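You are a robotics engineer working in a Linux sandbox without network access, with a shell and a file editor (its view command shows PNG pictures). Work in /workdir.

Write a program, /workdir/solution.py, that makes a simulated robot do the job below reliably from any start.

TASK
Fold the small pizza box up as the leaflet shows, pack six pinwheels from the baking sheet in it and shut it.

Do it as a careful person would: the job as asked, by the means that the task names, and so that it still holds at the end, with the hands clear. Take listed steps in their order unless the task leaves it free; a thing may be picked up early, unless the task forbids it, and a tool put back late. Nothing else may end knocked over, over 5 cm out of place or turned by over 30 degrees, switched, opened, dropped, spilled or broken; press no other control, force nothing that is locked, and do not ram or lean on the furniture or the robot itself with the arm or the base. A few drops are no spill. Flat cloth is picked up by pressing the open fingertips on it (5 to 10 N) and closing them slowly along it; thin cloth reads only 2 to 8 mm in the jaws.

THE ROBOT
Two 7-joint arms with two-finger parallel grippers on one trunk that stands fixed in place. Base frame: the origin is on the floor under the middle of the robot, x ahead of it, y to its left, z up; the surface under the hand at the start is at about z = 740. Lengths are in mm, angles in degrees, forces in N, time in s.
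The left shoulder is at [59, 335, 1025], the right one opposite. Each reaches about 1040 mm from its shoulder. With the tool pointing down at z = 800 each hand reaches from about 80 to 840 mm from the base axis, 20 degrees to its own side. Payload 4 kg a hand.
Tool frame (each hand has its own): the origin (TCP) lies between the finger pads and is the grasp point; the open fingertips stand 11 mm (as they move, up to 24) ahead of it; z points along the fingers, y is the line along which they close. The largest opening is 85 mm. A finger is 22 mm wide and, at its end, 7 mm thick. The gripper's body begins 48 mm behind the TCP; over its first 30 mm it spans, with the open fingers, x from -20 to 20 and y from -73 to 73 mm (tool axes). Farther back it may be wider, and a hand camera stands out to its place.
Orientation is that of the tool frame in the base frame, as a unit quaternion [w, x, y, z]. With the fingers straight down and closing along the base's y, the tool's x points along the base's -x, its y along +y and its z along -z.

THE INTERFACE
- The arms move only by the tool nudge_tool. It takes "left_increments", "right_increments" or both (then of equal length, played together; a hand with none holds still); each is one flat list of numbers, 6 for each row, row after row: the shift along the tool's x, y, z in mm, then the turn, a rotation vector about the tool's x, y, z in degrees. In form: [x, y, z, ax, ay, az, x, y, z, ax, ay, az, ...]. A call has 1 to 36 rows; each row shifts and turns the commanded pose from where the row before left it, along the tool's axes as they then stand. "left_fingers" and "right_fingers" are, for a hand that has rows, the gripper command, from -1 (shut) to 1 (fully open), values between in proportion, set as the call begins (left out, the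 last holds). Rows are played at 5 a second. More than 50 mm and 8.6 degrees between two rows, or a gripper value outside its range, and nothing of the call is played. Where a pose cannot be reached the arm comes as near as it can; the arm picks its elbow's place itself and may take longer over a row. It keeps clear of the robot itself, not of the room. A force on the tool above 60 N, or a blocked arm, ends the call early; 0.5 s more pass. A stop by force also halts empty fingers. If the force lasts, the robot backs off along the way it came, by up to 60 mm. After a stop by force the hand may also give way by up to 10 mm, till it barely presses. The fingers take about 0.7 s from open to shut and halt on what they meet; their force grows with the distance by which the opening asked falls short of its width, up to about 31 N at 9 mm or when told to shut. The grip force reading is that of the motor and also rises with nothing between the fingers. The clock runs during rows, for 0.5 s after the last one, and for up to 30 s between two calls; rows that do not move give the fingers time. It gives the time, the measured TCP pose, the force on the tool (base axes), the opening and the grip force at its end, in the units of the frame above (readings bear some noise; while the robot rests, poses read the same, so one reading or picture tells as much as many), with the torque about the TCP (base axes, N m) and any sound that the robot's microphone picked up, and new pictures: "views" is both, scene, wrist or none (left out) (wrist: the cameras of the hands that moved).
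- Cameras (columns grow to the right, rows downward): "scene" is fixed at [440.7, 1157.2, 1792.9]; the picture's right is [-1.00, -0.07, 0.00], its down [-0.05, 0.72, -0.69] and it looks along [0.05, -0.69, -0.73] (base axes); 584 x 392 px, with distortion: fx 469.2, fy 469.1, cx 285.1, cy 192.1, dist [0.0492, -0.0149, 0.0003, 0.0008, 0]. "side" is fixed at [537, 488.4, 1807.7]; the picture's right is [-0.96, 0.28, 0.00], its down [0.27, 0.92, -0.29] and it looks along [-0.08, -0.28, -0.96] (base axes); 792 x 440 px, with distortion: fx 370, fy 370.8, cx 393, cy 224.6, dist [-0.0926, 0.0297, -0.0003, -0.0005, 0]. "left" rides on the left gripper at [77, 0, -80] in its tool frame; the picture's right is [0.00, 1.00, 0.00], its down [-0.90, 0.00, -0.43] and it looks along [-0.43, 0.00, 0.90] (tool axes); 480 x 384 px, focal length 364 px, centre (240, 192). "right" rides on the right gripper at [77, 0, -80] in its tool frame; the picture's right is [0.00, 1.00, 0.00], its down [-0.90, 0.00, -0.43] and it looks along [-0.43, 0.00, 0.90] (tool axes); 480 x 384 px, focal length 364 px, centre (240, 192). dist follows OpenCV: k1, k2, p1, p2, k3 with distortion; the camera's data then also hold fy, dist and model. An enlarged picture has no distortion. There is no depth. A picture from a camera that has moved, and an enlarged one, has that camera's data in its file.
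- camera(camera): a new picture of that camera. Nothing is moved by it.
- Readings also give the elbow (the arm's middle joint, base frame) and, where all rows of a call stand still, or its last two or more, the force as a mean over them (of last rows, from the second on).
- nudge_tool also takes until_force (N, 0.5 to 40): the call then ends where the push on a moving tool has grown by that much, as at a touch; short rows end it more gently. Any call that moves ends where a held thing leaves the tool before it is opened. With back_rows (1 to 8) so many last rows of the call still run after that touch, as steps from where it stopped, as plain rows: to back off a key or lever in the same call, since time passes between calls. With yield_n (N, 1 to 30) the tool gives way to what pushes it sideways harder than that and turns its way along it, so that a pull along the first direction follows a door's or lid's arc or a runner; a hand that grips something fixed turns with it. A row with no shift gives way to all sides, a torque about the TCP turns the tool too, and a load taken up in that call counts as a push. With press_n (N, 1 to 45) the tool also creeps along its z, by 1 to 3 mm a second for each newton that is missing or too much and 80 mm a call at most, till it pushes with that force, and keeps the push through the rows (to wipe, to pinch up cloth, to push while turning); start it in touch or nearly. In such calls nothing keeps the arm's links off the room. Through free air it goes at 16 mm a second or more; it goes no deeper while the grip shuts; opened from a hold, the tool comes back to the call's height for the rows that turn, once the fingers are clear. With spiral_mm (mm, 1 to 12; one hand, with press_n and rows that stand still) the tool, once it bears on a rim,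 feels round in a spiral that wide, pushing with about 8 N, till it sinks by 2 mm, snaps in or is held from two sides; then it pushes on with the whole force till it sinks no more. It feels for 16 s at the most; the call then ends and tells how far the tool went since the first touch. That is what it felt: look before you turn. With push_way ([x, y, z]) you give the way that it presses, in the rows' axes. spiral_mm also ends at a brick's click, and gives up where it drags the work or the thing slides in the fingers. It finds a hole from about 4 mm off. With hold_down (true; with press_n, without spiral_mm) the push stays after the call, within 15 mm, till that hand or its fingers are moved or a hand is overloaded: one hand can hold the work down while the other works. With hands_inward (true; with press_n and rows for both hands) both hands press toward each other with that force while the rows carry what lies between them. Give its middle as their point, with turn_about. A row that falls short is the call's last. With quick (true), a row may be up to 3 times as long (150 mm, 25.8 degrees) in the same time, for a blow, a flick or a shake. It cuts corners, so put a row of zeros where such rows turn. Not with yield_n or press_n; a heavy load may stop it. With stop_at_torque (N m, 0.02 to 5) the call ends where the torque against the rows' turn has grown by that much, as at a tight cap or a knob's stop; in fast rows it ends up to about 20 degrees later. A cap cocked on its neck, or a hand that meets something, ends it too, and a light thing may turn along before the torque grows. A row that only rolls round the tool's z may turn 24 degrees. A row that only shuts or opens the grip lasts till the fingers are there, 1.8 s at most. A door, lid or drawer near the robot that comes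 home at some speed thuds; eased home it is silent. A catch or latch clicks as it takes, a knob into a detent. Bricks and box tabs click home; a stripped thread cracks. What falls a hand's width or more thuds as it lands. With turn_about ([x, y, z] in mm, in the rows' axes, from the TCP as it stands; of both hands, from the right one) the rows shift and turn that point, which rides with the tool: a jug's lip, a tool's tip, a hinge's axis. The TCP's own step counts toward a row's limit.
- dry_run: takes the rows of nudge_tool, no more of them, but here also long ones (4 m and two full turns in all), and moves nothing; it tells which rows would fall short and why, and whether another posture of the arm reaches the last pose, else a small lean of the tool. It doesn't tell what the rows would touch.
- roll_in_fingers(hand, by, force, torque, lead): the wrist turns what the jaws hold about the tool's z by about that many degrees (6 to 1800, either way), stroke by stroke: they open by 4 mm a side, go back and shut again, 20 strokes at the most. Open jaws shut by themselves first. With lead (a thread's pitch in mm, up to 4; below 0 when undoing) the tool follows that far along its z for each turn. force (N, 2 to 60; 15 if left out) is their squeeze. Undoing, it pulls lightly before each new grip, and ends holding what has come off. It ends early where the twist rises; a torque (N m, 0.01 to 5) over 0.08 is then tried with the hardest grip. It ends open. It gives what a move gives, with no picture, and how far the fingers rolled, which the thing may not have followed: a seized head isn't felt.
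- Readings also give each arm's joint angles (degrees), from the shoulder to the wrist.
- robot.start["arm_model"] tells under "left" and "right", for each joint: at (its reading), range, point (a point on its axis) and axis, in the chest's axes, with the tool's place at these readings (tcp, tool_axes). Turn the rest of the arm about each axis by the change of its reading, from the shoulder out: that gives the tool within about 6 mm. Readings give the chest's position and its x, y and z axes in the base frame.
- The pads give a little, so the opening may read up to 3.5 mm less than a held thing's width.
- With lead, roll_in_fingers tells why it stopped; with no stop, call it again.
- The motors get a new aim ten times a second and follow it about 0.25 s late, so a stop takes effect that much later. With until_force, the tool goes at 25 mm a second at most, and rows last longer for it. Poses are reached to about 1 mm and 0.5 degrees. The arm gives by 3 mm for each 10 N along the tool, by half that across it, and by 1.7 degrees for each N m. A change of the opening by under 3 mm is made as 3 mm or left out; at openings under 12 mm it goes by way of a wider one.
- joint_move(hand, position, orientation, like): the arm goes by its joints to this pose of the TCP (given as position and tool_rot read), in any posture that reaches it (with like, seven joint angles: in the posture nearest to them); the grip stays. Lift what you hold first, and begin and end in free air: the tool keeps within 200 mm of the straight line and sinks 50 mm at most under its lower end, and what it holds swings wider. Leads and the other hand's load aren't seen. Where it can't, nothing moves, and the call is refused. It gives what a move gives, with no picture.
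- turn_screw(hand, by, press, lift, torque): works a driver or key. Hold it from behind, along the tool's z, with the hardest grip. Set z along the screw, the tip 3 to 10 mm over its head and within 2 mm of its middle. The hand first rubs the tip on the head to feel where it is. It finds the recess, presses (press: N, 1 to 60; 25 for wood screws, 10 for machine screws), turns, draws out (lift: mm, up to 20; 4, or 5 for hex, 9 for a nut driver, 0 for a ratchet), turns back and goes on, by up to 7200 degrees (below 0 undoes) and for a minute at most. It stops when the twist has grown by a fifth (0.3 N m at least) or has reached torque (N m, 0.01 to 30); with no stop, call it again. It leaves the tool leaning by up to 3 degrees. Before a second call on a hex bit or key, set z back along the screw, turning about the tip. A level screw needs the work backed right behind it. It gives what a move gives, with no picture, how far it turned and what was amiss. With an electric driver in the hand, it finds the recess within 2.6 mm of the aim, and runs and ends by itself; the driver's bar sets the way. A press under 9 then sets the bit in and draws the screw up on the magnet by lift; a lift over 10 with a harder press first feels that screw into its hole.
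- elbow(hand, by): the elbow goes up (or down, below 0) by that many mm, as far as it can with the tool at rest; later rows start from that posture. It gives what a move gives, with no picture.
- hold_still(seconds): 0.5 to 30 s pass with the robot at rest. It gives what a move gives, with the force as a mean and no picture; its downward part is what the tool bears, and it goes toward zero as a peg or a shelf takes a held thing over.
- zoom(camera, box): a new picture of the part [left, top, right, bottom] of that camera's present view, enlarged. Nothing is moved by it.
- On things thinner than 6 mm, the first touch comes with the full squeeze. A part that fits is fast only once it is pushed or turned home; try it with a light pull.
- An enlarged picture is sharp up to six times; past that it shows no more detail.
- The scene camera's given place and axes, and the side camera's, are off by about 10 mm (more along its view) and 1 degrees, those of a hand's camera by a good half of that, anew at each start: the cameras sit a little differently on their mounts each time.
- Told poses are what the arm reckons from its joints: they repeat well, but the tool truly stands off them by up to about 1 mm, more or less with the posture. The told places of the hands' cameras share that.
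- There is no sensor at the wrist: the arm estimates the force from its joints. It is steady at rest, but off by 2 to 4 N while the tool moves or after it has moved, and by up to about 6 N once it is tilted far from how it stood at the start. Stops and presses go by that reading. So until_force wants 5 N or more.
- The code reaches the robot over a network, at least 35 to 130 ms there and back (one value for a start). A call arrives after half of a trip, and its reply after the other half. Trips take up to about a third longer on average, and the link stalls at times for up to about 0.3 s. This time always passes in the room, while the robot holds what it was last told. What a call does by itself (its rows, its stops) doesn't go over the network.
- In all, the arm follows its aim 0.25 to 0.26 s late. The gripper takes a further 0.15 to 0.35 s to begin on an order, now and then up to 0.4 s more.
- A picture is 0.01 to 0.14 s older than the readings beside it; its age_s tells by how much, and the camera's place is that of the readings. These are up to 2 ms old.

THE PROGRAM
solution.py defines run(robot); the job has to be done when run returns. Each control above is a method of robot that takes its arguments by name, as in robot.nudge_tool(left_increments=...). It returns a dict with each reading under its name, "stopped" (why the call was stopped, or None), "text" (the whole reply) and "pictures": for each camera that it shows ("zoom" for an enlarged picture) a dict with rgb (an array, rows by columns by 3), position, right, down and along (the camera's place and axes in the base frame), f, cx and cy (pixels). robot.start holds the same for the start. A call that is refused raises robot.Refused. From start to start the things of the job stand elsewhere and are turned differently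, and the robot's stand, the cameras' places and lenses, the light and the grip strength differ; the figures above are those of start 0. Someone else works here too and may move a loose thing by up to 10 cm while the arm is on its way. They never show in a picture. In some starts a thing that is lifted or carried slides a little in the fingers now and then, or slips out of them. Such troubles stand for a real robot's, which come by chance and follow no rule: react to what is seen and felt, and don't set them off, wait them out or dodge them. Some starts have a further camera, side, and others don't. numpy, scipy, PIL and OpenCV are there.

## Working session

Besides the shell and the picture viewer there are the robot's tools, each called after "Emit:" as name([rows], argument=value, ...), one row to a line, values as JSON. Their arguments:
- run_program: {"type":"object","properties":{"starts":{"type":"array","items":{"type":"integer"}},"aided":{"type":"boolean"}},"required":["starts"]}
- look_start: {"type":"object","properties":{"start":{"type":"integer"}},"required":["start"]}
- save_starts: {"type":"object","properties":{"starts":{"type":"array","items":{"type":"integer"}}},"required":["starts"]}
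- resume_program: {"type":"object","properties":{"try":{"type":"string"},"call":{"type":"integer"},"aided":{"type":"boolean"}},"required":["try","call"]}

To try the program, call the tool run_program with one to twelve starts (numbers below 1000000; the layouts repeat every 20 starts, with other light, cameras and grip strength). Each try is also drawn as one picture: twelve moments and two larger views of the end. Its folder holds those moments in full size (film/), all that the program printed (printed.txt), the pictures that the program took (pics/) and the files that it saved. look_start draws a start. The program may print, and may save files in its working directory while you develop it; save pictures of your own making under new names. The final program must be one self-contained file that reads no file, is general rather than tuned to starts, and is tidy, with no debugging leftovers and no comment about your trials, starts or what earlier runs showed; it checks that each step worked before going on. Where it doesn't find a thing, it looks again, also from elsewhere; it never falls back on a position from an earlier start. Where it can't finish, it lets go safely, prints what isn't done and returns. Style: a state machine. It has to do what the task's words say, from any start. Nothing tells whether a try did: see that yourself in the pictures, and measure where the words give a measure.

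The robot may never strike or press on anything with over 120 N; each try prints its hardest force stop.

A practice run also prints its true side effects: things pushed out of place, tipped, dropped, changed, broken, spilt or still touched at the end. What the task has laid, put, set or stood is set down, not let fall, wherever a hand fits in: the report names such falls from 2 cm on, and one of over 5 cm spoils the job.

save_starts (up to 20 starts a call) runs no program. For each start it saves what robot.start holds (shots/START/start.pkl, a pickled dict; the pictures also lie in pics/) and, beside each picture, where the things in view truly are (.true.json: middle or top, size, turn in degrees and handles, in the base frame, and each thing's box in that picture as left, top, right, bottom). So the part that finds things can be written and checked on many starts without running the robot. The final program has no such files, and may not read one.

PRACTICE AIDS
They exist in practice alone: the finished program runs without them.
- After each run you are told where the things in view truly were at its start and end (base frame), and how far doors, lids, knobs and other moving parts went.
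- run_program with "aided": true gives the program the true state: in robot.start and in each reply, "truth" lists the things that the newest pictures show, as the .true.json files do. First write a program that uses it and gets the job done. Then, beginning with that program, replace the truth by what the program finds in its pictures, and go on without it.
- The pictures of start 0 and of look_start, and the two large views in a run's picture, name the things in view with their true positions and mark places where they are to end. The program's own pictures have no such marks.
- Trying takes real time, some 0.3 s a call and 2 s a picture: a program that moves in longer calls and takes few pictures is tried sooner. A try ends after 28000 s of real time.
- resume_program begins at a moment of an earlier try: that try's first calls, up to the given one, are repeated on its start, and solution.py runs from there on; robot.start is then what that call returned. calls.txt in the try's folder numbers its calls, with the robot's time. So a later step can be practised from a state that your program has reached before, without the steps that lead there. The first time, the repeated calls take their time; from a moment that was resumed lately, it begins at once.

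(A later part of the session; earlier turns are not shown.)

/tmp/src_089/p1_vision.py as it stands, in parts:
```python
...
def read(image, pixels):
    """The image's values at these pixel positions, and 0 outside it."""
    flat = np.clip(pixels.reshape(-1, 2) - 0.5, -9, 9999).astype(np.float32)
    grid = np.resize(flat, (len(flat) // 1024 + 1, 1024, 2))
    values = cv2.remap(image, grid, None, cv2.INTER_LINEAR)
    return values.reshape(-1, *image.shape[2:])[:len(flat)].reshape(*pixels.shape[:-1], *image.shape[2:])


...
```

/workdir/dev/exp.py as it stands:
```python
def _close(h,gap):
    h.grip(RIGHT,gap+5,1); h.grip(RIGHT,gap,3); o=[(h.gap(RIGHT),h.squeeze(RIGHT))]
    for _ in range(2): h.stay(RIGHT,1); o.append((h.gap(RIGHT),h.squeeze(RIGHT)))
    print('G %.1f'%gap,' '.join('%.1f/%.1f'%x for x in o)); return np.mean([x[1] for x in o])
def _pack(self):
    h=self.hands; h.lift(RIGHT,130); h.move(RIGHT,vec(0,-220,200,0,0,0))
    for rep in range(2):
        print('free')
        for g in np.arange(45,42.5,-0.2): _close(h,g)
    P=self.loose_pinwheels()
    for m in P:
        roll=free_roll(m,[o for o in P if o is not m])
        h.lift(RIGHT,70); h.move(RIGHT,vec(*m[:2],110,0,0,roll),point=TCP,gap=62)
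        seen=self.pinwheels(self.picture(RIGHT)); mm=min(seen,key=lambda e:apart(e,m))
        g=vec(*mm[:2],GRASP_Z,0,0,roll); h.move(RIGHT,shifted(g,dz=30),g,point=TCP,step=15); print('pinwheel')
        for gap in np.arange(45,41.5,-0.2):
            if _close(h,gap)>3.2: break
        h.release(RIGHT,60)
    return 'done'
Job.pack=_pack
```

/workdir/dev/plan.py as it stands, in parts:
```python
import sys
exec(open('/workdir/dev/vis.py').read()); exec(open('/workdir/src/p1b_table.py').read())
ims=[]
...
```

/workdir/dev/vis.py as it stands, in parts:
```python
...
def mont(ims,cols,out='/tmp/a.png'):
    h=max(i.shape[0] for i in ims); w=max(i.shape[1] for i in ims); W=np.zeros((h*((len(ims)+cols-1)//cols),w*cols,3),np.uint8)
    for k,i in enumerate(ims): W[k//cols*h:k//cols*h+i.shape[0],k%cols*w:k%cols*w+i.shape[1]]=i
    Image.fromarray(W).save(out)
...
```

View /tmp/a.png

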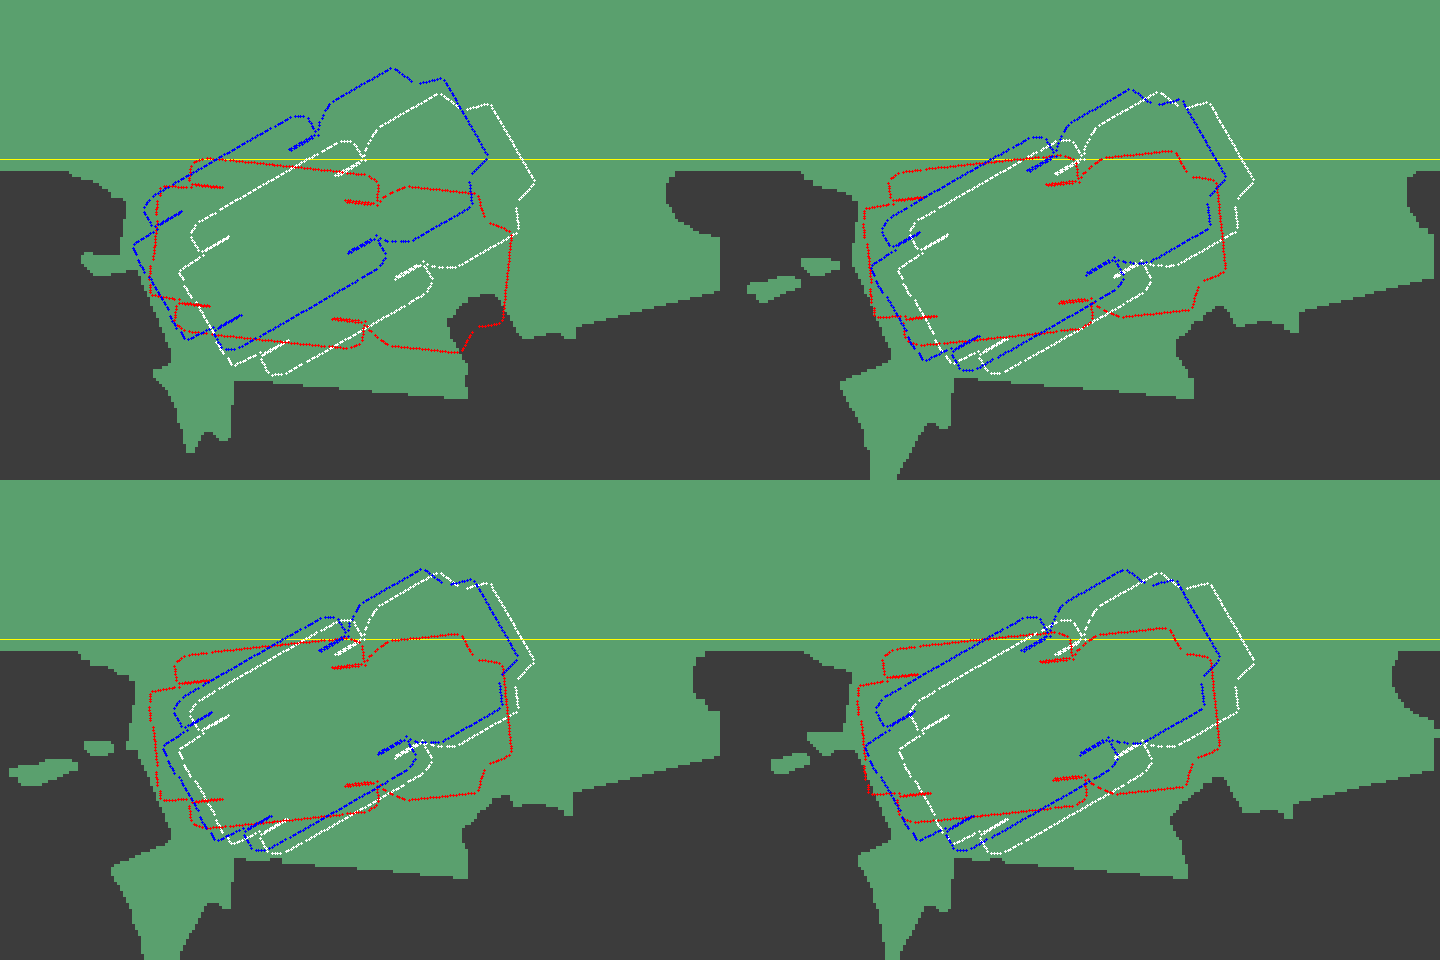

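```bash
cd /workdir; cat > /tmp/m.py <<'E'
exec(open('/workdir/dev/vis.py').read())
ims=[]
for n in (237,249,252,265,268,281,284,287,301,305,315,319,332,335,373,376,385,388,438,441):
    f=glob.glob('/workdir/runs/089_start37282/pics/%03d_*.png'%n)[0]
    im=np.array(Image.open(f).convert('RGB')); im=cv2.resize(im,(384,307)); cv2.putText(im,str(n),(5,20),0,0.7,(255,0,0),2); ims.append(im)
mont(ims,5)
E
python3 /tmp/m.py; sed -n 255,345p runs/089_start37282/calls.txt | tr '\n' ';'; ls runs/089_start37282/film; cat dev/build.py
```

```text
255 507.2 s nudge_tool;256 508.6 s nudge_tool;257 511.6 s nudge_tool;258 512.3 s nudge_tool;259 512.4 s camera;260 515.4 s nudge_tool;261 516.2 s nudge_tool;262 516.3 s camera;263 520.8 s nudge_tool;264 522.5 s nudge_tool;265 527.1 s nudge_tool;266 534.6 s hold_still;267 536.4 s nudge_tool;268 537.8 s nudge_tool;269 538.5 s nudge_tool;270 541.5 s nudge_tool;271 542.3 s nudge_tool;272 542.4 s camera;273 545.7 s nudge_tool;274 546.4 s nudge_tool;275 546.5 s camera;276 551.3 s nudge_tool;277 553.0 s nudge_tool;278 555.4 s nudge_tool;279 559.4 s nudge_tool;280 561.2 s nudge_tool;281 563.0 s nudge_tool;282 569.5 s nudge_tool;283 570.9 s nudge_tool;284 572.5 s nudge_tool;285 575.4 s nudge_tool;286 576.2 s nudge_tool;287 576.3 s camera;288 579.3 s nudge_tool;289 580.1 s nudge_tool;290 580.2 s camera;291 585.3 s nudge_tool;292 587.3 s nudge_tool;293 591.7 s nudge_tool;294 593.3 s nudge_tool;295 594.5 s nudge_tool;296 595.7 s nudge_tool;297 596.9 s nudge_tool;298 598.0 s nudge_tool;299 603.6 s nudge_tool;300 605.9 s nudge_tool;301 608.3 s nudge_tool;302 610.7 s nudge_tool;303 611.5 s nudge_tool;304 612.7 s nudge_tool;305 614.6 s nudge_tool;306 617.7 s nudge_tool;307 618.6 s nudge_tool;308 619.6 s nudge_tool;309 621.8 s nudge_tool;310 624.4 s nudge_tool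;311 626.0 s nudge_tool;312 628.0 s nudge_tool;313 629.0 s nudge_tool;314 631.9 s nudge_tool;315 633.3 s nudge_tool;316 634.6 s nudge_tool;317 637.2 s nudge_tool;318 639.6 s nudge_tool;319 642.0 s nudge_tool;320 643.4 s nudge_tool;321 645.8 s nudge_tool;322 649.9 s joint_move;323 662.3 s joint_move;324 669.6 s nudge_tool;325 670.4 s nudge_tool;326 670.5 s camera;327 672.1 s nudge_tool;328 672.9 s nudge_tool;329 673.0 s camera;330 674.9 s nudge_tool;331 677.5 s nudge_tool;332 679.5 s nudge_tool;333 682.0 s nudge_tool;334 684.6 s nudge_tool;335 687.8 s nudge_tool;336 688.6 s nudge_tool;337 688.6 s camera;338 691.9 s nudge_tool;339 692.7 s nudge_tool;340 692.7 s camera;341 701.1 s nudge_tool;342 703.1 s nudge_tool;343 706.9 s nudge_tool;344 708.5 s nudge_tool;345 709.7 s nudge_tool;00_0s.png
01_35s.png
02_80s.png
03_104s.png
04_156s.png
05_222s.png
06_314s.png
07_433s.png
08_606s.png
09_711s.png
10_835s.png
11_952s.png
#!/usr/bin/env python3
# build.py [final] [stop=STATE] [peek=a,b] [resume=RUN:CALL]
import sys,glob,base64,zlib
a=dict((x.split('=')+[''])[:2] for x in sys.argv[1:])
s=''.join(open(f).read() for f in sorted(glob.glob('/workdir/src/p*.py'),key=lambda f:f.replace('_',' ')))
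if 'final' not in a:
    if 'exp' in a: s+='\n'+open('/workdir/dev/exp.py').read()
    R,base=None,0
    if 'resume' in a:
        R=[]
        for x in a['resume'].split(','):
            r,st,b=x.split(':'); R.append((int(b),base64.b64encode(zlib.compress(open(f'/workdir/runs/{int(r):03d}_start{st}/state_{b}.pkl','rb').read())).decode()))
    s+='\nTRIES=%s'%a.get('tries',0)+'\nSTOP=%r; PEEK=%r; BASE=%s; RESUME=%r\n'%(a.get('stop'),[x for x in a.get('peek','').split(',') if x],base,R)+open('/workdir/dev/wrap.py').read()
open('/workdir/solution.py','w').write(s); compile(s,'s','exec')
```

View /tmp/a.png

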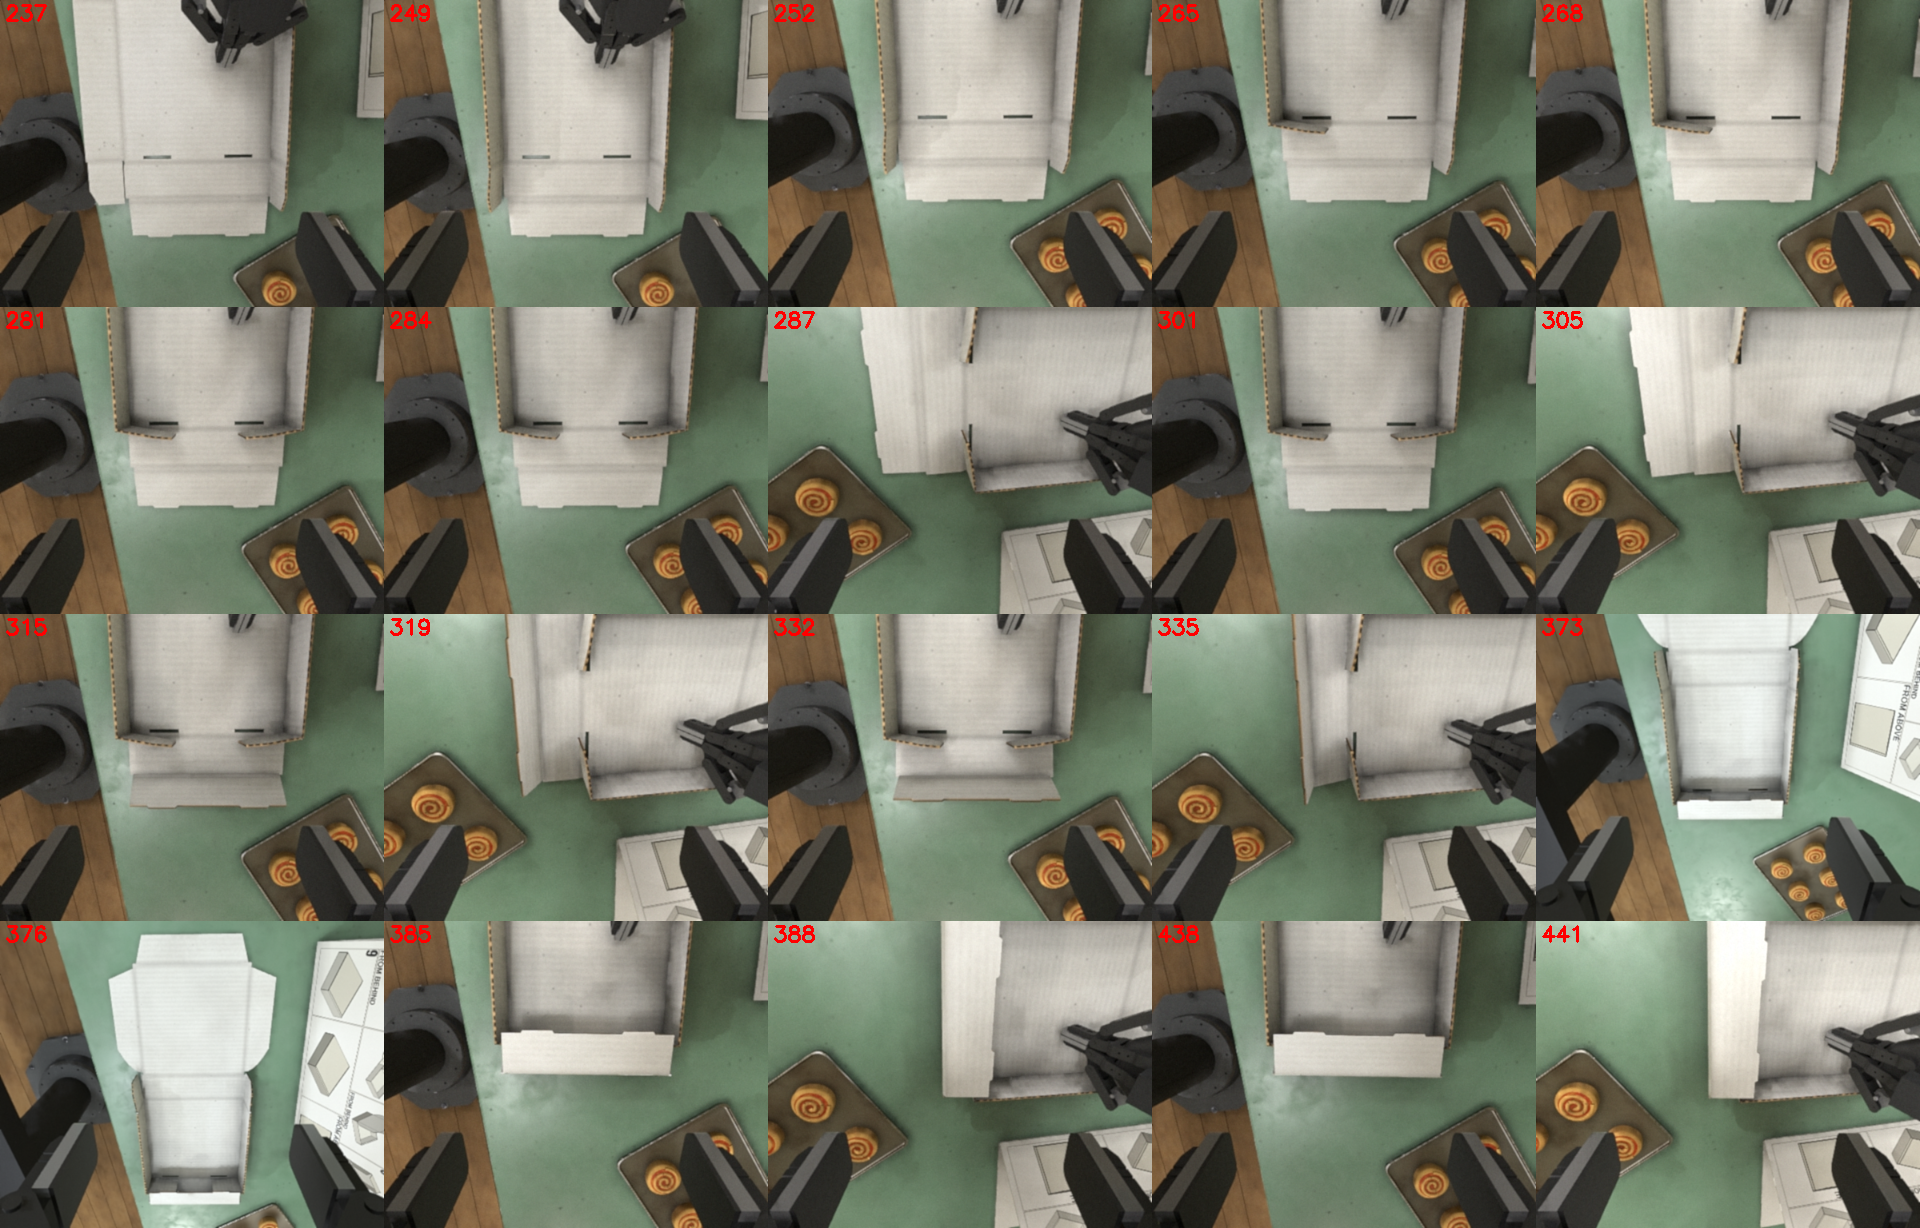

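```bash
cd /workdir
cat dev/wrap.py; cat dev/tr.sh dev/sum.sh; python3 dev/build.py stop=fold_back_ears tries=2
```

```text
# ======================= DEV WRAPPER =======================
import builtins, json as _json, pickle as _pickle, time as _time, traceback as _tb
_LOG=open('log.txt','w')
def print(*a): builtins.print(*a,file=_LOG); _LOG.flush()
_SH={'left side':'near side','right side':'far side','left front ear':'near front ear','right front ear':'far front ear','left back ear':'near back ear','right back ear':'far back ear','left lid wing':'near wing','right lid wing':'far wing','lid flap':'flap'}
def _ab(n): return ''.join(w[0] for w in n.split()).upper() if ' ' in n else n[:3].upper()
class Spy:
    def __init__(s,r): s._r=r; s.start=r.start; s.n=BASE; s.Refused=r.Refused; s.T={}; s.P=[]; s.trace=open('trace.txt','w'); s.t=0
    def __getattr__(s,k):
        f=getattr(s._r,k)
        def g(**kw):
            if PEEK and k=='nudge_tool' and s.peek: kw['views']='scene'
            x=f(**kw); s.n+=1; s.t=x.get('time_s',s.t)
            t=x.get('truth')
            if t is not None:
                t=t['things'] if isinstance(t,dict) else t
                s.T={_SH.get(n,n):y for y in t for n in[y['name'].replace('small pizza box ','')]}; s.P=[y for y in t if y['name']=='pinwheel']
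            if x.get('heard'): print('  heard',s.n,x['heard'])
            if x.get('stopped') and 'as much as' not in x['stopped']: print('  stop',s.n,x['stopped'][:110])
            hs=[h for h in(LEFT,RIGHT) if h+'_increments' in kw or kw.get('hand')==h]
            line='%d %s t%.0f '%(s.n,k[:5],s.t)
            for h in hs:
                H=JOB.hands; old=H.reply; H.reply={**old,**x}
                line+='%s tip %.1f %.1f %.1f'%(h[0],*H.measured(h))+' F %.0f %.0f %.0f'%tuple(H.force(h))+' g%.1f f%.0f e%.0f '%(H.gap(h),x[h+'_finger_force'],np.linalg.norm(H.aim[h][0]-H.tool(h)[0]))+'j%s '%','.join('%.0f'%q for q in H.reply[h+'_joint angles']); H.reply=old
            tx=[l for l in x['text'].split('\n') if not l.startswith(('left_','right_','chest','time_s','left joints','right joints','stops so')) and 'as much as was asked' not in l] if k!='camera' else ''
            builtins.print(line,s.tr() if t is not None else '',str(tx)[:200] if tx else '',file=s.trace); s.trace.flush()
            return x
        return g
    peek=False
    def tr(s):
        b=s.T.get('small pizza box')
        return ('box %d,%d,%d y%d t%d '%(*b['centre'],b['yaw'],b['tilt']) if b else '')+' '.join('%s=%.0f'%(_ab(n),y['now']) for n,y in s.T.items() if 'now' in y and abs(y['now'])>1.6)
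_VIEWS=[]
def _dump():
    with open('views.pkl','wb') as f: _pickle.dump(_VIEWS,f)
_pic=Job.picture
def _picture(self,hand):
    v=_pic(self,hand); S=self.hands.robot
    v.id=len(_VIEWS); _VIEWS.append(dict(n=S.n,hand=hand,shot={**self.hands.reply['pictures'][hand],'rgb':cv2.imencode('.png',self.hands.reply['pictures'][hand]['rgb'])[1]},balls=self.hands.balls(),error=self.errors[hand].copy(),tint=self.tints.get(hand),box=(vars(self.box.frame).copy(),dict(self.box.angles)),T=S.T,P=S.P)); return v
Job.picture=_picture
def _cmp(self,box,names):
    S=self.hands.robot; b=S.T.get('small pizza box'); f=box.frame
    t='%.1f %.1f %.1f'%(f.x,f.y,f.yaw)+(' d(%.0f %.0f %.0f)'%(f.x-b['centre'][0],f.y-b['centre'][1],f.yaw-b['yaw']) if b else '')
    for n in BLANK:
        tr=S.T.get(n,{}).get('now')
        if n in names or (tr is not None and abs(tr-box.angle(n))>4): t+=' %s=%.0f/%s'%(_ab(n),box.angle(n),'?' if tr is None else '%.0f'%tr)
    return t
_sight=Job.sight
def _s(self,views,unsure,*a):
    r=_sight(self,views,unsure,*a); _VIEWS[views[-1].id]['unsure']=unsure
    print(' v%d c%d %s %.2f %.2f'%(views[-1].id,self.hands.robot.n,_VIEWS[views[-1].id]['hand'][0],r.share,r.spread),_cmp(self,r.box,[n[0] for n,_ in unsure])); return r
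Job.sight=_s
_cal=Job.calibrate
def _c(self,hand,poses):
    r=_cal(self,hand,poses); print(' cal',hand,self.errors[hand].round(2),_cmp(self,self.box,[])); return r
Job.calibrate=_c
_fp=find_pinwheels
def find_pinwheels(view,e):
    r=_fp(view,e); P=JOB.hands.robot.P
    builtins.print(' pw%d/%.0f'%(len(r),max([0]+[min(np.linalg.norm(m[:2]-p['centre'][:2]) for p in P) for m in r]) if P else -1),end='',file=_LOG); return r
_sq=Hands.squeeze
def _h(self,hand):
    if _sq(self,hand)>2.6: builtins.print(' f%.1f'%_sq(self,hand),end='',file=_LOG)
    return _sq(self,hand)
Hands.squeeze=_h
_sh=shows_held
def shows_held(view,hands):
    r=_sh(view,hands); builtins.print(' H' if r else ' -h',end='',file=_LOG); return r
_ea=ear_angle
def ear_angle(view,box,su,sv):
    r=_ea(view,box,su,sv); print('  ear',r); return r
_la=lid_angle
def lid_angle(views,box):
    r=_la(views,box); print(' v%d shut 0.00'%views[-1].id,_cmp(JOB,box.having({'lid':r or 0}),['lid'])); return r
def _state(name):
    f=getattr(Job,name)
    def g(self):
        S=self.hands.robot; print('==',name,'call',S.n,'t%.0f real%.0f'%(S.t,_time.time()-_T0)); _dump()
        st={k:v for k,v in vars(self).items() if k not in('hands','box')}; st['table']=self.table and vars(self.table)
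        with open('state_%d.pkl'%S.n,'wb') as o: _pickle.dump(dict(state=name,job=st,box=(vars(self.box.frame),self.box.angles),aim=self.hands.aim,holding=self.hands.holding),o)
        if name==STOP: return 'done'
        S.peek=name in PEEK
        return f(self)
    setattr(Job,name,g)
for _n in('find_blank','place_blank','calibrate_right','fold_sides','fold_front_ears','lift_front_wall','roll_front_wall','lock_front_wall','fold_back_ears','fold_back_wall','fold_lid_edges','pack','shut_wings','inspect_wings','shut_flap','inspect_lid','check'):
    if hasattr(Job,_n): _state(_n)
_T0=_time.time()
def run(robot):
    global JOB
    Job.TRIES=TRIES or Job.TRIES
    JOB=Job(Spy(robot)); st='find_blank'
    if RESUME:
        import base64,zlib
        JOB.hands.robot.n,d=min(((b,_pickle.loads(zlib.decompress(base64.b64decode(x)))) for b,x in RESUME),key=lambda e:sum(np.linalg.norm(e[1]['aim'][h][0]-robot.start[h+'_position']) for h in(LEFT,RIGHT))); st=d['state']; vars(JOB).update({k:v for k,v in d['job'].items() if k in vars(JOB)}); JOB.believe(Box(Frame(*[d['box'][0][k] for k in('x','y','yaw')]),d['box'][1])); JOB.hands.aim=d['aim']; JOB.hands.holding=d['holding']; JOB.table=Table.__new__(Table); vars(JOB.table).update(d['job'].get('table') or dict(room=d['job']['room'],edge=d['job']['table_edge']))
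    try: JOB.run(st)
    except Exception: print(_tb.format_exc()[-700:])
    finally: _dump(); print('end call',JOB.hands.robot.n,'t%.0f real%.0f'%(JOB.hands.robot.t,_time.time()-_T0))
#!/bin/bash
# tr.sh RUNDIR from to : trace lines without joints
awk -v a=$2 -v b=$3 '$1>=a && $1<=b' /workdir/runs/$1*/trace.txt | sed -E 's/ j[-0-9,]+ / /g; s/nudge //; s/ +/ /g; s/ tip//; s/\[.the robot.*//; s/ t[0-9]+ / /; s/ t[0-9]+ / /' | cut -c1-${4:-150}
#!/bin/bash
# sum.sh RUN: one or two lines per start
for d in /workdir/runs/$1_*; do echo "# $(basename $d) $(grep -c '^==' $d/log.txt) states, $(tail -1 $d/log.txt) $(grep -q 'The box is folded' $d/log.txt && echo OK || echo FAIL) $(grep -o 'shut 0.*' $d/log.txt | tail -1 | sed -E 's/shut (....).*LID/\1 LID/')"; grep -E "^[a-z_ ]*: |Trace|Error|Not done|thud|crack" $d/log.txt | cut -c1-130; grep -o -E " (-h|f[0-9]+\.[0-9])" $d/log.txt | tr -d '\n'; done
```

Emit:
run_program(starts=[37282], aided=true)

```text
start 37282: the program ran to its end; ended at 698 s after 330 calls; force stops 0; side effects: pizzabox is still touched; picture: runs/090_start37282/film.png
truly, at the start (base frame, mm): small pizza box middle [546.0, 216.0, 741.0], turned 30.0 degrees; pinwheel middle [683.0, -251.0, 755.0], turned -59.0 degrees; small pizza box inside top [545.0, 218.0, 743.0], turned 30.0 degrees; pinwheel middle [724.0, -146.0, 755.0], turned 27.0 degrees; pinwheel middle [693.0, -73.0, 755.0], turned -112.0 degrees; pinwheel middle [652.0, -177.0, 755.0], turned -167.0 degrees; pinwheel middle [621.0, -103.0, 755.0], turned -56.0 degrees; pinwheel middle [755.0, -220.0, 755.0], turned -178.0 degrees; small pizza box left side middle [441.0, 156.0, 741.0], turned to 0.0 degrees (shut 90.0, open 0.0); small pizza box left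 front ear middle [504.0, 46.0, 741.0], turned to 0.0 degrees (shut 90.0, open 0.0); small pizza box left back ear middle [379.0, 266.0, 741.0], turned to 0.0 degrees (shut 90.0, open 0.0); small pizza box front wall middle [608.0, 107.0, 741.0], turned to -0.0 degrees (shut 90.0, open 0.0); small pizza box wall top middle [622.0, 82.0, 741.0], turned to -0.0 degrees (shut 90.0, open 0.0); small pizza box inner wall middle [636.0, 59.0, 741.0], turned to -0.0 degrees (shut 90.0, open 0.0); small pizza box back wall middle [484.0, 326.0, 741.0], turned to -0.0 degrees (shut 90.0, open 0.0); small pizza box right side middle [651.0, 276.0, 741.0], turned to 0.0 degrees (shut 90.0, open 0.0)
truly, at the end (base frame, mm): small pizza box middle [545.0, 171.0, 741.0], turned -10.0 degrees; pinwheel middle [691.0, -276.0, 755.0], turned -60.0 degrees; small pizza box inside top [545.0, 173.0, 743.0], turned -10.0 degrees; pinwheel middle [733.0, -172.0, 755.0], turned 26.0 degrees; pinwheel middle [702.0, -98.0, 755.0], turned -113.0 degrees; pinwheel middle [660.0, -202.0, 755.0], turned -167.0 degrees; pinwheel middle [630.0, -128.0, 755.0], turned -57.0 degrees; pinwheel middle [763.0, -246.0, 755.0], turned -178.0 degrees; small pizza box wall top middle [527.0, 74.0, 790.0], turned to 93.5 degrees (shut 90.0, open 0.0); small pizza box right side middle [640.0, 153.0, 766.0], turned to 89.7 degrees (shut 90.0, open 0.0); small pizza box front wall middle [527.0, 71.0, 766.0], turned to 89.4 degrees (shut 90.0, open 0.0); small pizza box inner wall middle [528.0, 78.0, 766.0], turned to 85.7 degrees (shut 90.0, open 0.0); small pizza box back wall middle [568.0, 295.0, 741.0], turned to 0.0 degrees (shut 90.0, open 0.0); small pizza box left front ear middle [461.0,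 86.0, 766.0], turned to 89.6 degrees (shut 90.0, open 0.0); small pizza box right back ear middle [663.0, 277.0, 766.0], turned to -0.9 degrees (shut 90.0, open 0.0); small pizza box right front ear middle [593.0, 62.0, 766.0], turned to 89.6 degrees (shut 90.0, open 0.0)
truly, parts that move: small pizza box left side turns from 90 (shut) to 0 (open) degrees: 0 at the start, 0 to 141.3 on the way, 83.2 at the end; small pizza box left front ear turns from 90 (shut) to 0 (open) degrees: 0 at the start, -14.1 to 134.6 on the way, 89.6 at the end; small pizza box left back ear turns from 90 (shut) to 0 (open) degrees: 0 at the start, -14.1 to 0.1 on the way, -0.9 at the end; small pizza box front wall turns from 90 (shut) to 0 (open) degrees: -0 at the start, -0.1 to 90.6 on the way, 89.4 at the end; small pizza box wall top turns from 90 (shut) to 0 (open) degrees: -0 at the start, -0.1 to 102.5 on the way, 93.5 at the end; small pizza box inner wall turns from 90 (shut) to 0 (open) degrees: -0 at the start, -0.3 to 112.9 on the way, 85.7 at the end; small pizza box back wall turns from 90 (shut) to 0 (open) degrees: -0 at the start, -0 to -0 on the way, 0 at the end; small pizza box right side turns from 90 (shut) to 0 (open) degrees: 0 at the start, 0 to 138.2 on the way, 89.7 at the end
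```

```bash
cd /workdir; cp /tmp/final_089.py solution.py; cat runs/090_start37282/log.txt; bash dev/tr.sh 090_start37282 20 110 170 | grep -v camer
```

```text
== find_blank call 0 t0 real0
 cal left [  0.74   1.46 -13.31   0.02  -0.43  -0.09  -0.03] 547.5 217.8 29.8 d(1 2 -0)
== place_blank call 20 t30 real26
 v6 c23 l 1.00 0.30 547.3 217.7 29.8 d(1 2 -0)
 v7 c32 l 1.00 0.32 510.2 128.2 30.3 d(1 1 0)
 v8 c42 l 1.00 0.28 593.7 153.0 0.7 d(2 1 -0)
 v9 c51 l 1.00 0.32 509.2 119.7 0.7 d(1 1 1)
 v10 c60 l 1.00 0.34 523.6 122.7 -8.0 d(2 1 -0)
 v11 c69 l 1.00 0.32 536.9 167.4 -8.2 d(1 1 -0)
== calibrate_right call 69 t131 real175
 cal right [ 0.28  0.67  0.05  0.32  0.16 -0.2   0.01] 536.8 167.0 -8.2 d(1 1 -0)
== fold_sides call 79 t145 real187
 v15 c87 l 0.99 0.44 539.6 170.8 -8.3 d(2 2 -0) FS=-1/0
 v16 c99 l 0.96 0.45 539.3 172.4 -7.9 d(1 1 0) FS=10/12
 v17 c109 l 0.99 0.48 539.6 173.4 -7.9 d(2 1 0) FS=82/82
 v18 c119 r 1.00 0.52 537.9 168.9 -8.0 d(1 1 -0) NS=0/0
 v19 c131 r 1.00 0.52 539.5 168.9 -8.5 d(1 1 1) NS=0/0
 v20 c143 r 1.00 0.52 540.4 169.1 -8.8 d(0 1 0) NS=0/0
 v21 c155 r 1.00 0.51 541.2 169.0 -9.0 d(1 1 0) NS=0/0
 v22 c167 r 1.00 0.51 541.9 168.9 -9.2 d(1 1 -0) NS=0/0
 v23 c179 r 1.00 0.50 545.4 168.3 -8.8 d(0 1 0) NS=7/9
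fold_sides: the near side does not stand
 v25 c197 l 1.00 0.30 539.5 170.5 -9.0 d(1 1 -0)
== fold_sides call 197 t421 real584
 v26 c205 l 0.99 0.70 541.6 173.6 -9.0 d(2 2 -0) FS=82/82
 v27 c215 r 0.99 0.53 540.3 171.3 -9.1 d(1 1 -0) NS=84/84
== fold_front_ears call 215 t458 real638
 v28 c218 r 1.00 0.60 540.4 171.3 -9.2 d(0 1 -0)
  ear 0
 v29 c230 r 1.00 0.61 542.1 171.2 -9.5 d(1 1 0) NFE=0/79
  ear 78
 v30 c233 r 0.94 0.59 542.3 170.9 -9.6 d(1 1 0)
  ear 0
 v31 c245 r 0.94 0.59 543.2 171.2 -9.9 d(1 1 0) FFE=0/81
  ear 82
== lift_front_wall call 245 t523 real761
 v33 c251 r 0.92 0.38 543.1 170.8 -9.8 d(1 1 0) FW=-1/0 WT=1/?
 v35 c267 r 0.91 0.38 544.1 171.5 -10.0 d(1 0 -0) FW=0/-0 WT=10/?
 v37 c280 r 0.90 0.48 545.2 172.1 -10.2 d(1 1 -0) FW=0/1 WT=58/?
 v39 c295 r 0.92 0.47 545.8 172.5 -10.3 d(2 2 -0) FW=15/16 WT=60/?
== roll_front_wall call 295 t625 real959
== lock_front_wall call 311 t663 real1037
  heard 328 click, click
== fold_back_ears call 330 t698 real1110
The box is folded, packed with six pinwheels and shut.
end call 330 t698 real1110
21 l 9.5 60.1 299.1 F 1 -0 0 g85.2 f0 e1 box 546,216,741 y30 
22 l 9.4 60.4 299.6 F 1 -0 -0 g85.2 f0 e1 box 546,216,741 y30 
24 l 0.0 70.9 62.5 F 0 0 0 g0.0 f31 e1 box 546,216,741 y30 
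25 l -0.6 70.7 12.6 F -0 -1 2 g0.0 f32 e1 box 546,216,741 y30 
26 l -0.7 71.1 2.5 F 0 0 1 g0.0 f31 e10 box 546,216,741 y30 
27 l -93.0 -0.8 2.3 F 5 5 13 g0.0 f30 e4 box 509,127,741 y30 
28 l -97.5 -1.2 56.8 F -0 -0 -1 g0.0 f32 e6 box 509,127,742 y30 
29 l -97.6 -2.0 130.8 F 0 -0 -0 g0.0 f32 e1 box 509,127,742 y30 
30 l 9.0 60.2 299.7 F 1 0 0 g85.2 f0 e1 box 509,127,742 y30 
31 l 9.0 60.1 299.2 F 1 0 1 g85.2 f0 e1 box 509,127,742 y30 
33 l 64.5 369.5 110.1 F 0 1 0 g0.0 f32 e3 box 509,127,742 y30 
34 l 64.7 371.3 14.7 F 0 -1 0 g0.0 f32 e2 box 509,127,742 y30 
35 l 64.9 370.8 4.0 F 1 -0 3 g0.0 f33 e11 box 509,127,742 y30 
36 l -98.5 366.4 0.6 F -0 1 2 g0.0 f33 e2 box 509,127,742 y30 
37 l 131.3 354.0 1.2 F -0 1 0 g0.0 f33 e3 box 570,155,742 y5 
38 l 179.3 333.4 1.1 F 0 0 1 g0.0 f32 e3 box 593,152,742 y1 
39 l 172.3 339.6 130.3 F 0 -0 0 g0.0 f32 e2 box 592,152,742 y1 
40 l 9.8 59.2 300.3 F 1 -0 0 g85.2 f0 e1 box 592,152,742 y1 
41 l 9.8 59.5 300.9 F 1 0 0 g85.2 f0 e1 box 592,152,742 y1 
43 l 1.0 69.4 63.1 F -0 -0 1 g0.0 f34 e1 box 592,152,742 y1 
44 l 0.5 69.1 13.2 F 1 1 0 g0.0 f34 e1 box 592,152,742 y1 
45 l 1.2 68.9 2.4 F 0 -0 2 g0.0 f31 e10 box 592,152,741 y1 
46 l -95.4 32.7 2.3 F 4 1 12 g0.0 f31 e6 box 509,119,741 y1 
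47 l -100.9 32.6 55.7 F 0 -1 0 g0.0 f33 e7 box 508,119,742 y0 
48 l -101.0 31.8 130.2 F 0 -1 2 g0.0 f33 e1 box 508,119,742 y0 
49 l 10.4 59.0 298.9 F -0 -0 1 g85.2 f0 e2 box 508,119,742 y0 
50 l 10.4 58.9 299.0 F -0 -0 1 g85.2 f0 e2 box 508,119,742 y0 
52 l -6.7 375.3 110.8 F 0 0 0 g0.0 f32 e2 box 508,119,742 y0 
53 l -7.1 376.4 14.4 F 1 -1 1 g0.0 f32 e1 box 508,119,742 y0 
54 l -6.8 376.5 3.9 F 0 0 3 g0.0 f32 e11 box 508,119,742 y0 
55 l -98.7 367.0 1.1 F 0 -1 3 g0.0 f31 e1 box 508,119,742 y0 
56 l -21.5 375.8 1.1 F -3 -0 5 g0.0 f32 e1 box 522,122,742 y-8 
57 l -28.4 377.6 127.9 F -0 -1 1 g0.0 f31 e3 box 522,122,742 y-8 
58 l 9.4 58.7 296.3 F -0 0 1 g85.2 f0 e4 box 522,122,742 y-8 
59 l 9.1 59.1 296.5 F -1 -0 0 g85.2 f0 e4 box 522,122,742 y-8 
61 l 0.2 69.9 60.7 F 0 1 1 g0.0 f33 e2 box 522,122,742 y-8 
62 l -0.9 70.0 10.7 F 1 -0 2 g0.0 f33 e2 box 522,122,742 y-8 
63 l -0.1 70.2 2.5 F -0 1 2 g0.0 f31 e10 box 522,122,741 y-8 
64 l 8.0 124.0 2.4 F -1 -5 11 g0.0 f31 e4 box 536,166,741 y-8 
65 l 5.8 127.7 56.1 F -1 -1 -0 g0.0 f33 e6 box 536,166,742 y-8 
66 l 6.2 127.3 129.1 F 0 1 1 g0.0 f33 e1 box 536,166,742 y-8 
67 l 10.1 59.1 299.6 F 1 -0 -0 g85.2 f0 e1 box 536,166,742 y-8 
68 l 9.8 59.1 299.7 F 0 -0 0 g85.2 f0 e1 box 536,166,742 y-8 
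70 l -1.9 299.6 330.0 F -0 -2 1 g85.2 f0 e2 box 536,166,742 y-8 
71 r -10.4 -89.1 268.2 F -0 -0 -0 g85.2 f0 e2 box 536,166,742 y-8 
72 r -10.1 -89.7 269.3 F -1 -1 -1 g85.2 f0 e1 box 536,166,742 y-8 
74 r -9.2 -60.3 219.5 F -0 -1 0 g85.2 f0 e1 box 536,166,742 y-8 
75 r -9.7 -59.6 219.1 F -2 -1 -1 g85.2 f0 e1 box 536,166,742 y-8 
77 r 20.3 -99.5 250.2 F -0 -1 -1 g85.2 f0 e1 box 536,166,742 y-8 
78 r 20.5 -99.3 249.1 F 0 -1 -0 g85.2 f0 e1 box 536,166,742 y-8 
80 l -1.3 298.8 330.0 F -1 -0 0 g85.2 f0 e2 box 536,166,742 y-8 
81 r -39.9 -39.2 135.0 F -1 -0 -1 g0.0 f33 e1 box 536,166,742 y-8 
82 r -40.4 -39.1 13.1 F -0 -1 -1 g0.0 f33 e1 box 536,166,742 y-8 
83 r -39.8 -39.5 5.3 F -1 -1 1 g0.0 f33 e10 box 536,166,741 y-8 
84 r -38.1 -36.6 3.8 F -8 -14 40 g0.0 f33 e4 box 538,169,741 y-8 
85 l -1.3 58.7 259.7 F -0 1 1 g85.2 f0 e2 box 538,169,741 y-8 
86 l -0.8 59.3 259.0 F -1 -0 1 g85.2 f0 e1 box 538,169,741 y-8 
88 l 123.3 -10.8 106.1 F -1 0 0 g60.0 f0 e2 box 538,169,741 y-8 
89 l 124.2 -10.0 3.8 F 1 1 1 g60.0 f0 e1 box 538,169,741 y-8 
90 l 124.5 -10.4 -3.0 F -0 -0 2 g60.0 f0 e10 box 538,169,741 y-8 
91 l 119.4 -10.4 -2.8 F 2 0 4 g60.4 f2 e2 box 538,169,741 y-8 
92 l 113.3 -10.1 -3.2 F 5 0 5 g60.9 f3 e5 box 539,170,741 y-8 
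93 l 112.4 -9.5 -4.0 F 14 0 4 g62.1 f7 e6 box 538,170,741 y-8 
94 l 102.7 -8.1 24.4 F 12 2 3 g61.5 f6 e16 box 538,171,741 y-8 FS=35 
95 l 119.7 -10.5 22.1 F 0 0 0 g60.0 f0 e24 box 538,171,741 y-8 FS=12 
96 l 119.6 -10.2 130.5 F -1 -0 0 g60.0 f0 e1 box 538,171,741 y-8 FS=12 
97 l -0.2 61.0 260.4 F 0 0 2 g85.2 f0 e1 box 538,171,741 y-8 FS=12 
98 l 0.3 60.7 260.2 F 0 0 2 g85.2 f0 e1 box 538,171,741 y-8 FS=12 
100 l 124.7 -10.4 107.3 F -0 0 1 g60.0 f0 e1 box 538,171,741 y-8 FS=12 
101 l 124.3 -10.1 12.3 F 1 1 1 g60.0 f0 e1 box 538,171,741 y-8 FS=12 
102 l 38.8 -10.5 29.3 F 5 -0 10 g60.9 f4 e9 box 538,171,741 y-8 FS=136 FFE=-3 FBE=-3 
103 hold_ box 538,171,741 y-8 FS=138 FFE=-8 FBE=-8 
104 l 74.2 -10.1 36.4 F -0 1 1 g60.0 f0 e0 box 538,171,741 y-8 FS=82 
105 l 77.8 -9.8 106.5 F 0 0 1 g60.0 f0 e0 box 538,171,741 y-8 FS=82 
106 l 79.3 -9.6 130.2 F 1 -0 1 g60.0 f0 e1 box 538,172,741 y-8 FS=82 
107 l 0.5 61.6 260.0 F 1 0 0 g85.2 f0 e2 box 538,172,741 y-8 FS=82 
108 l 0.9 61.3 259.9 F 1 -0 0 g85.2 f0 e2 box 538,172,741 y-8 FS=82 
110 r -42.2 -45.7 35.7 F -1 -1 -2 g0.0 f33 e30 box 536,168,742 y-8 FS=82 
```

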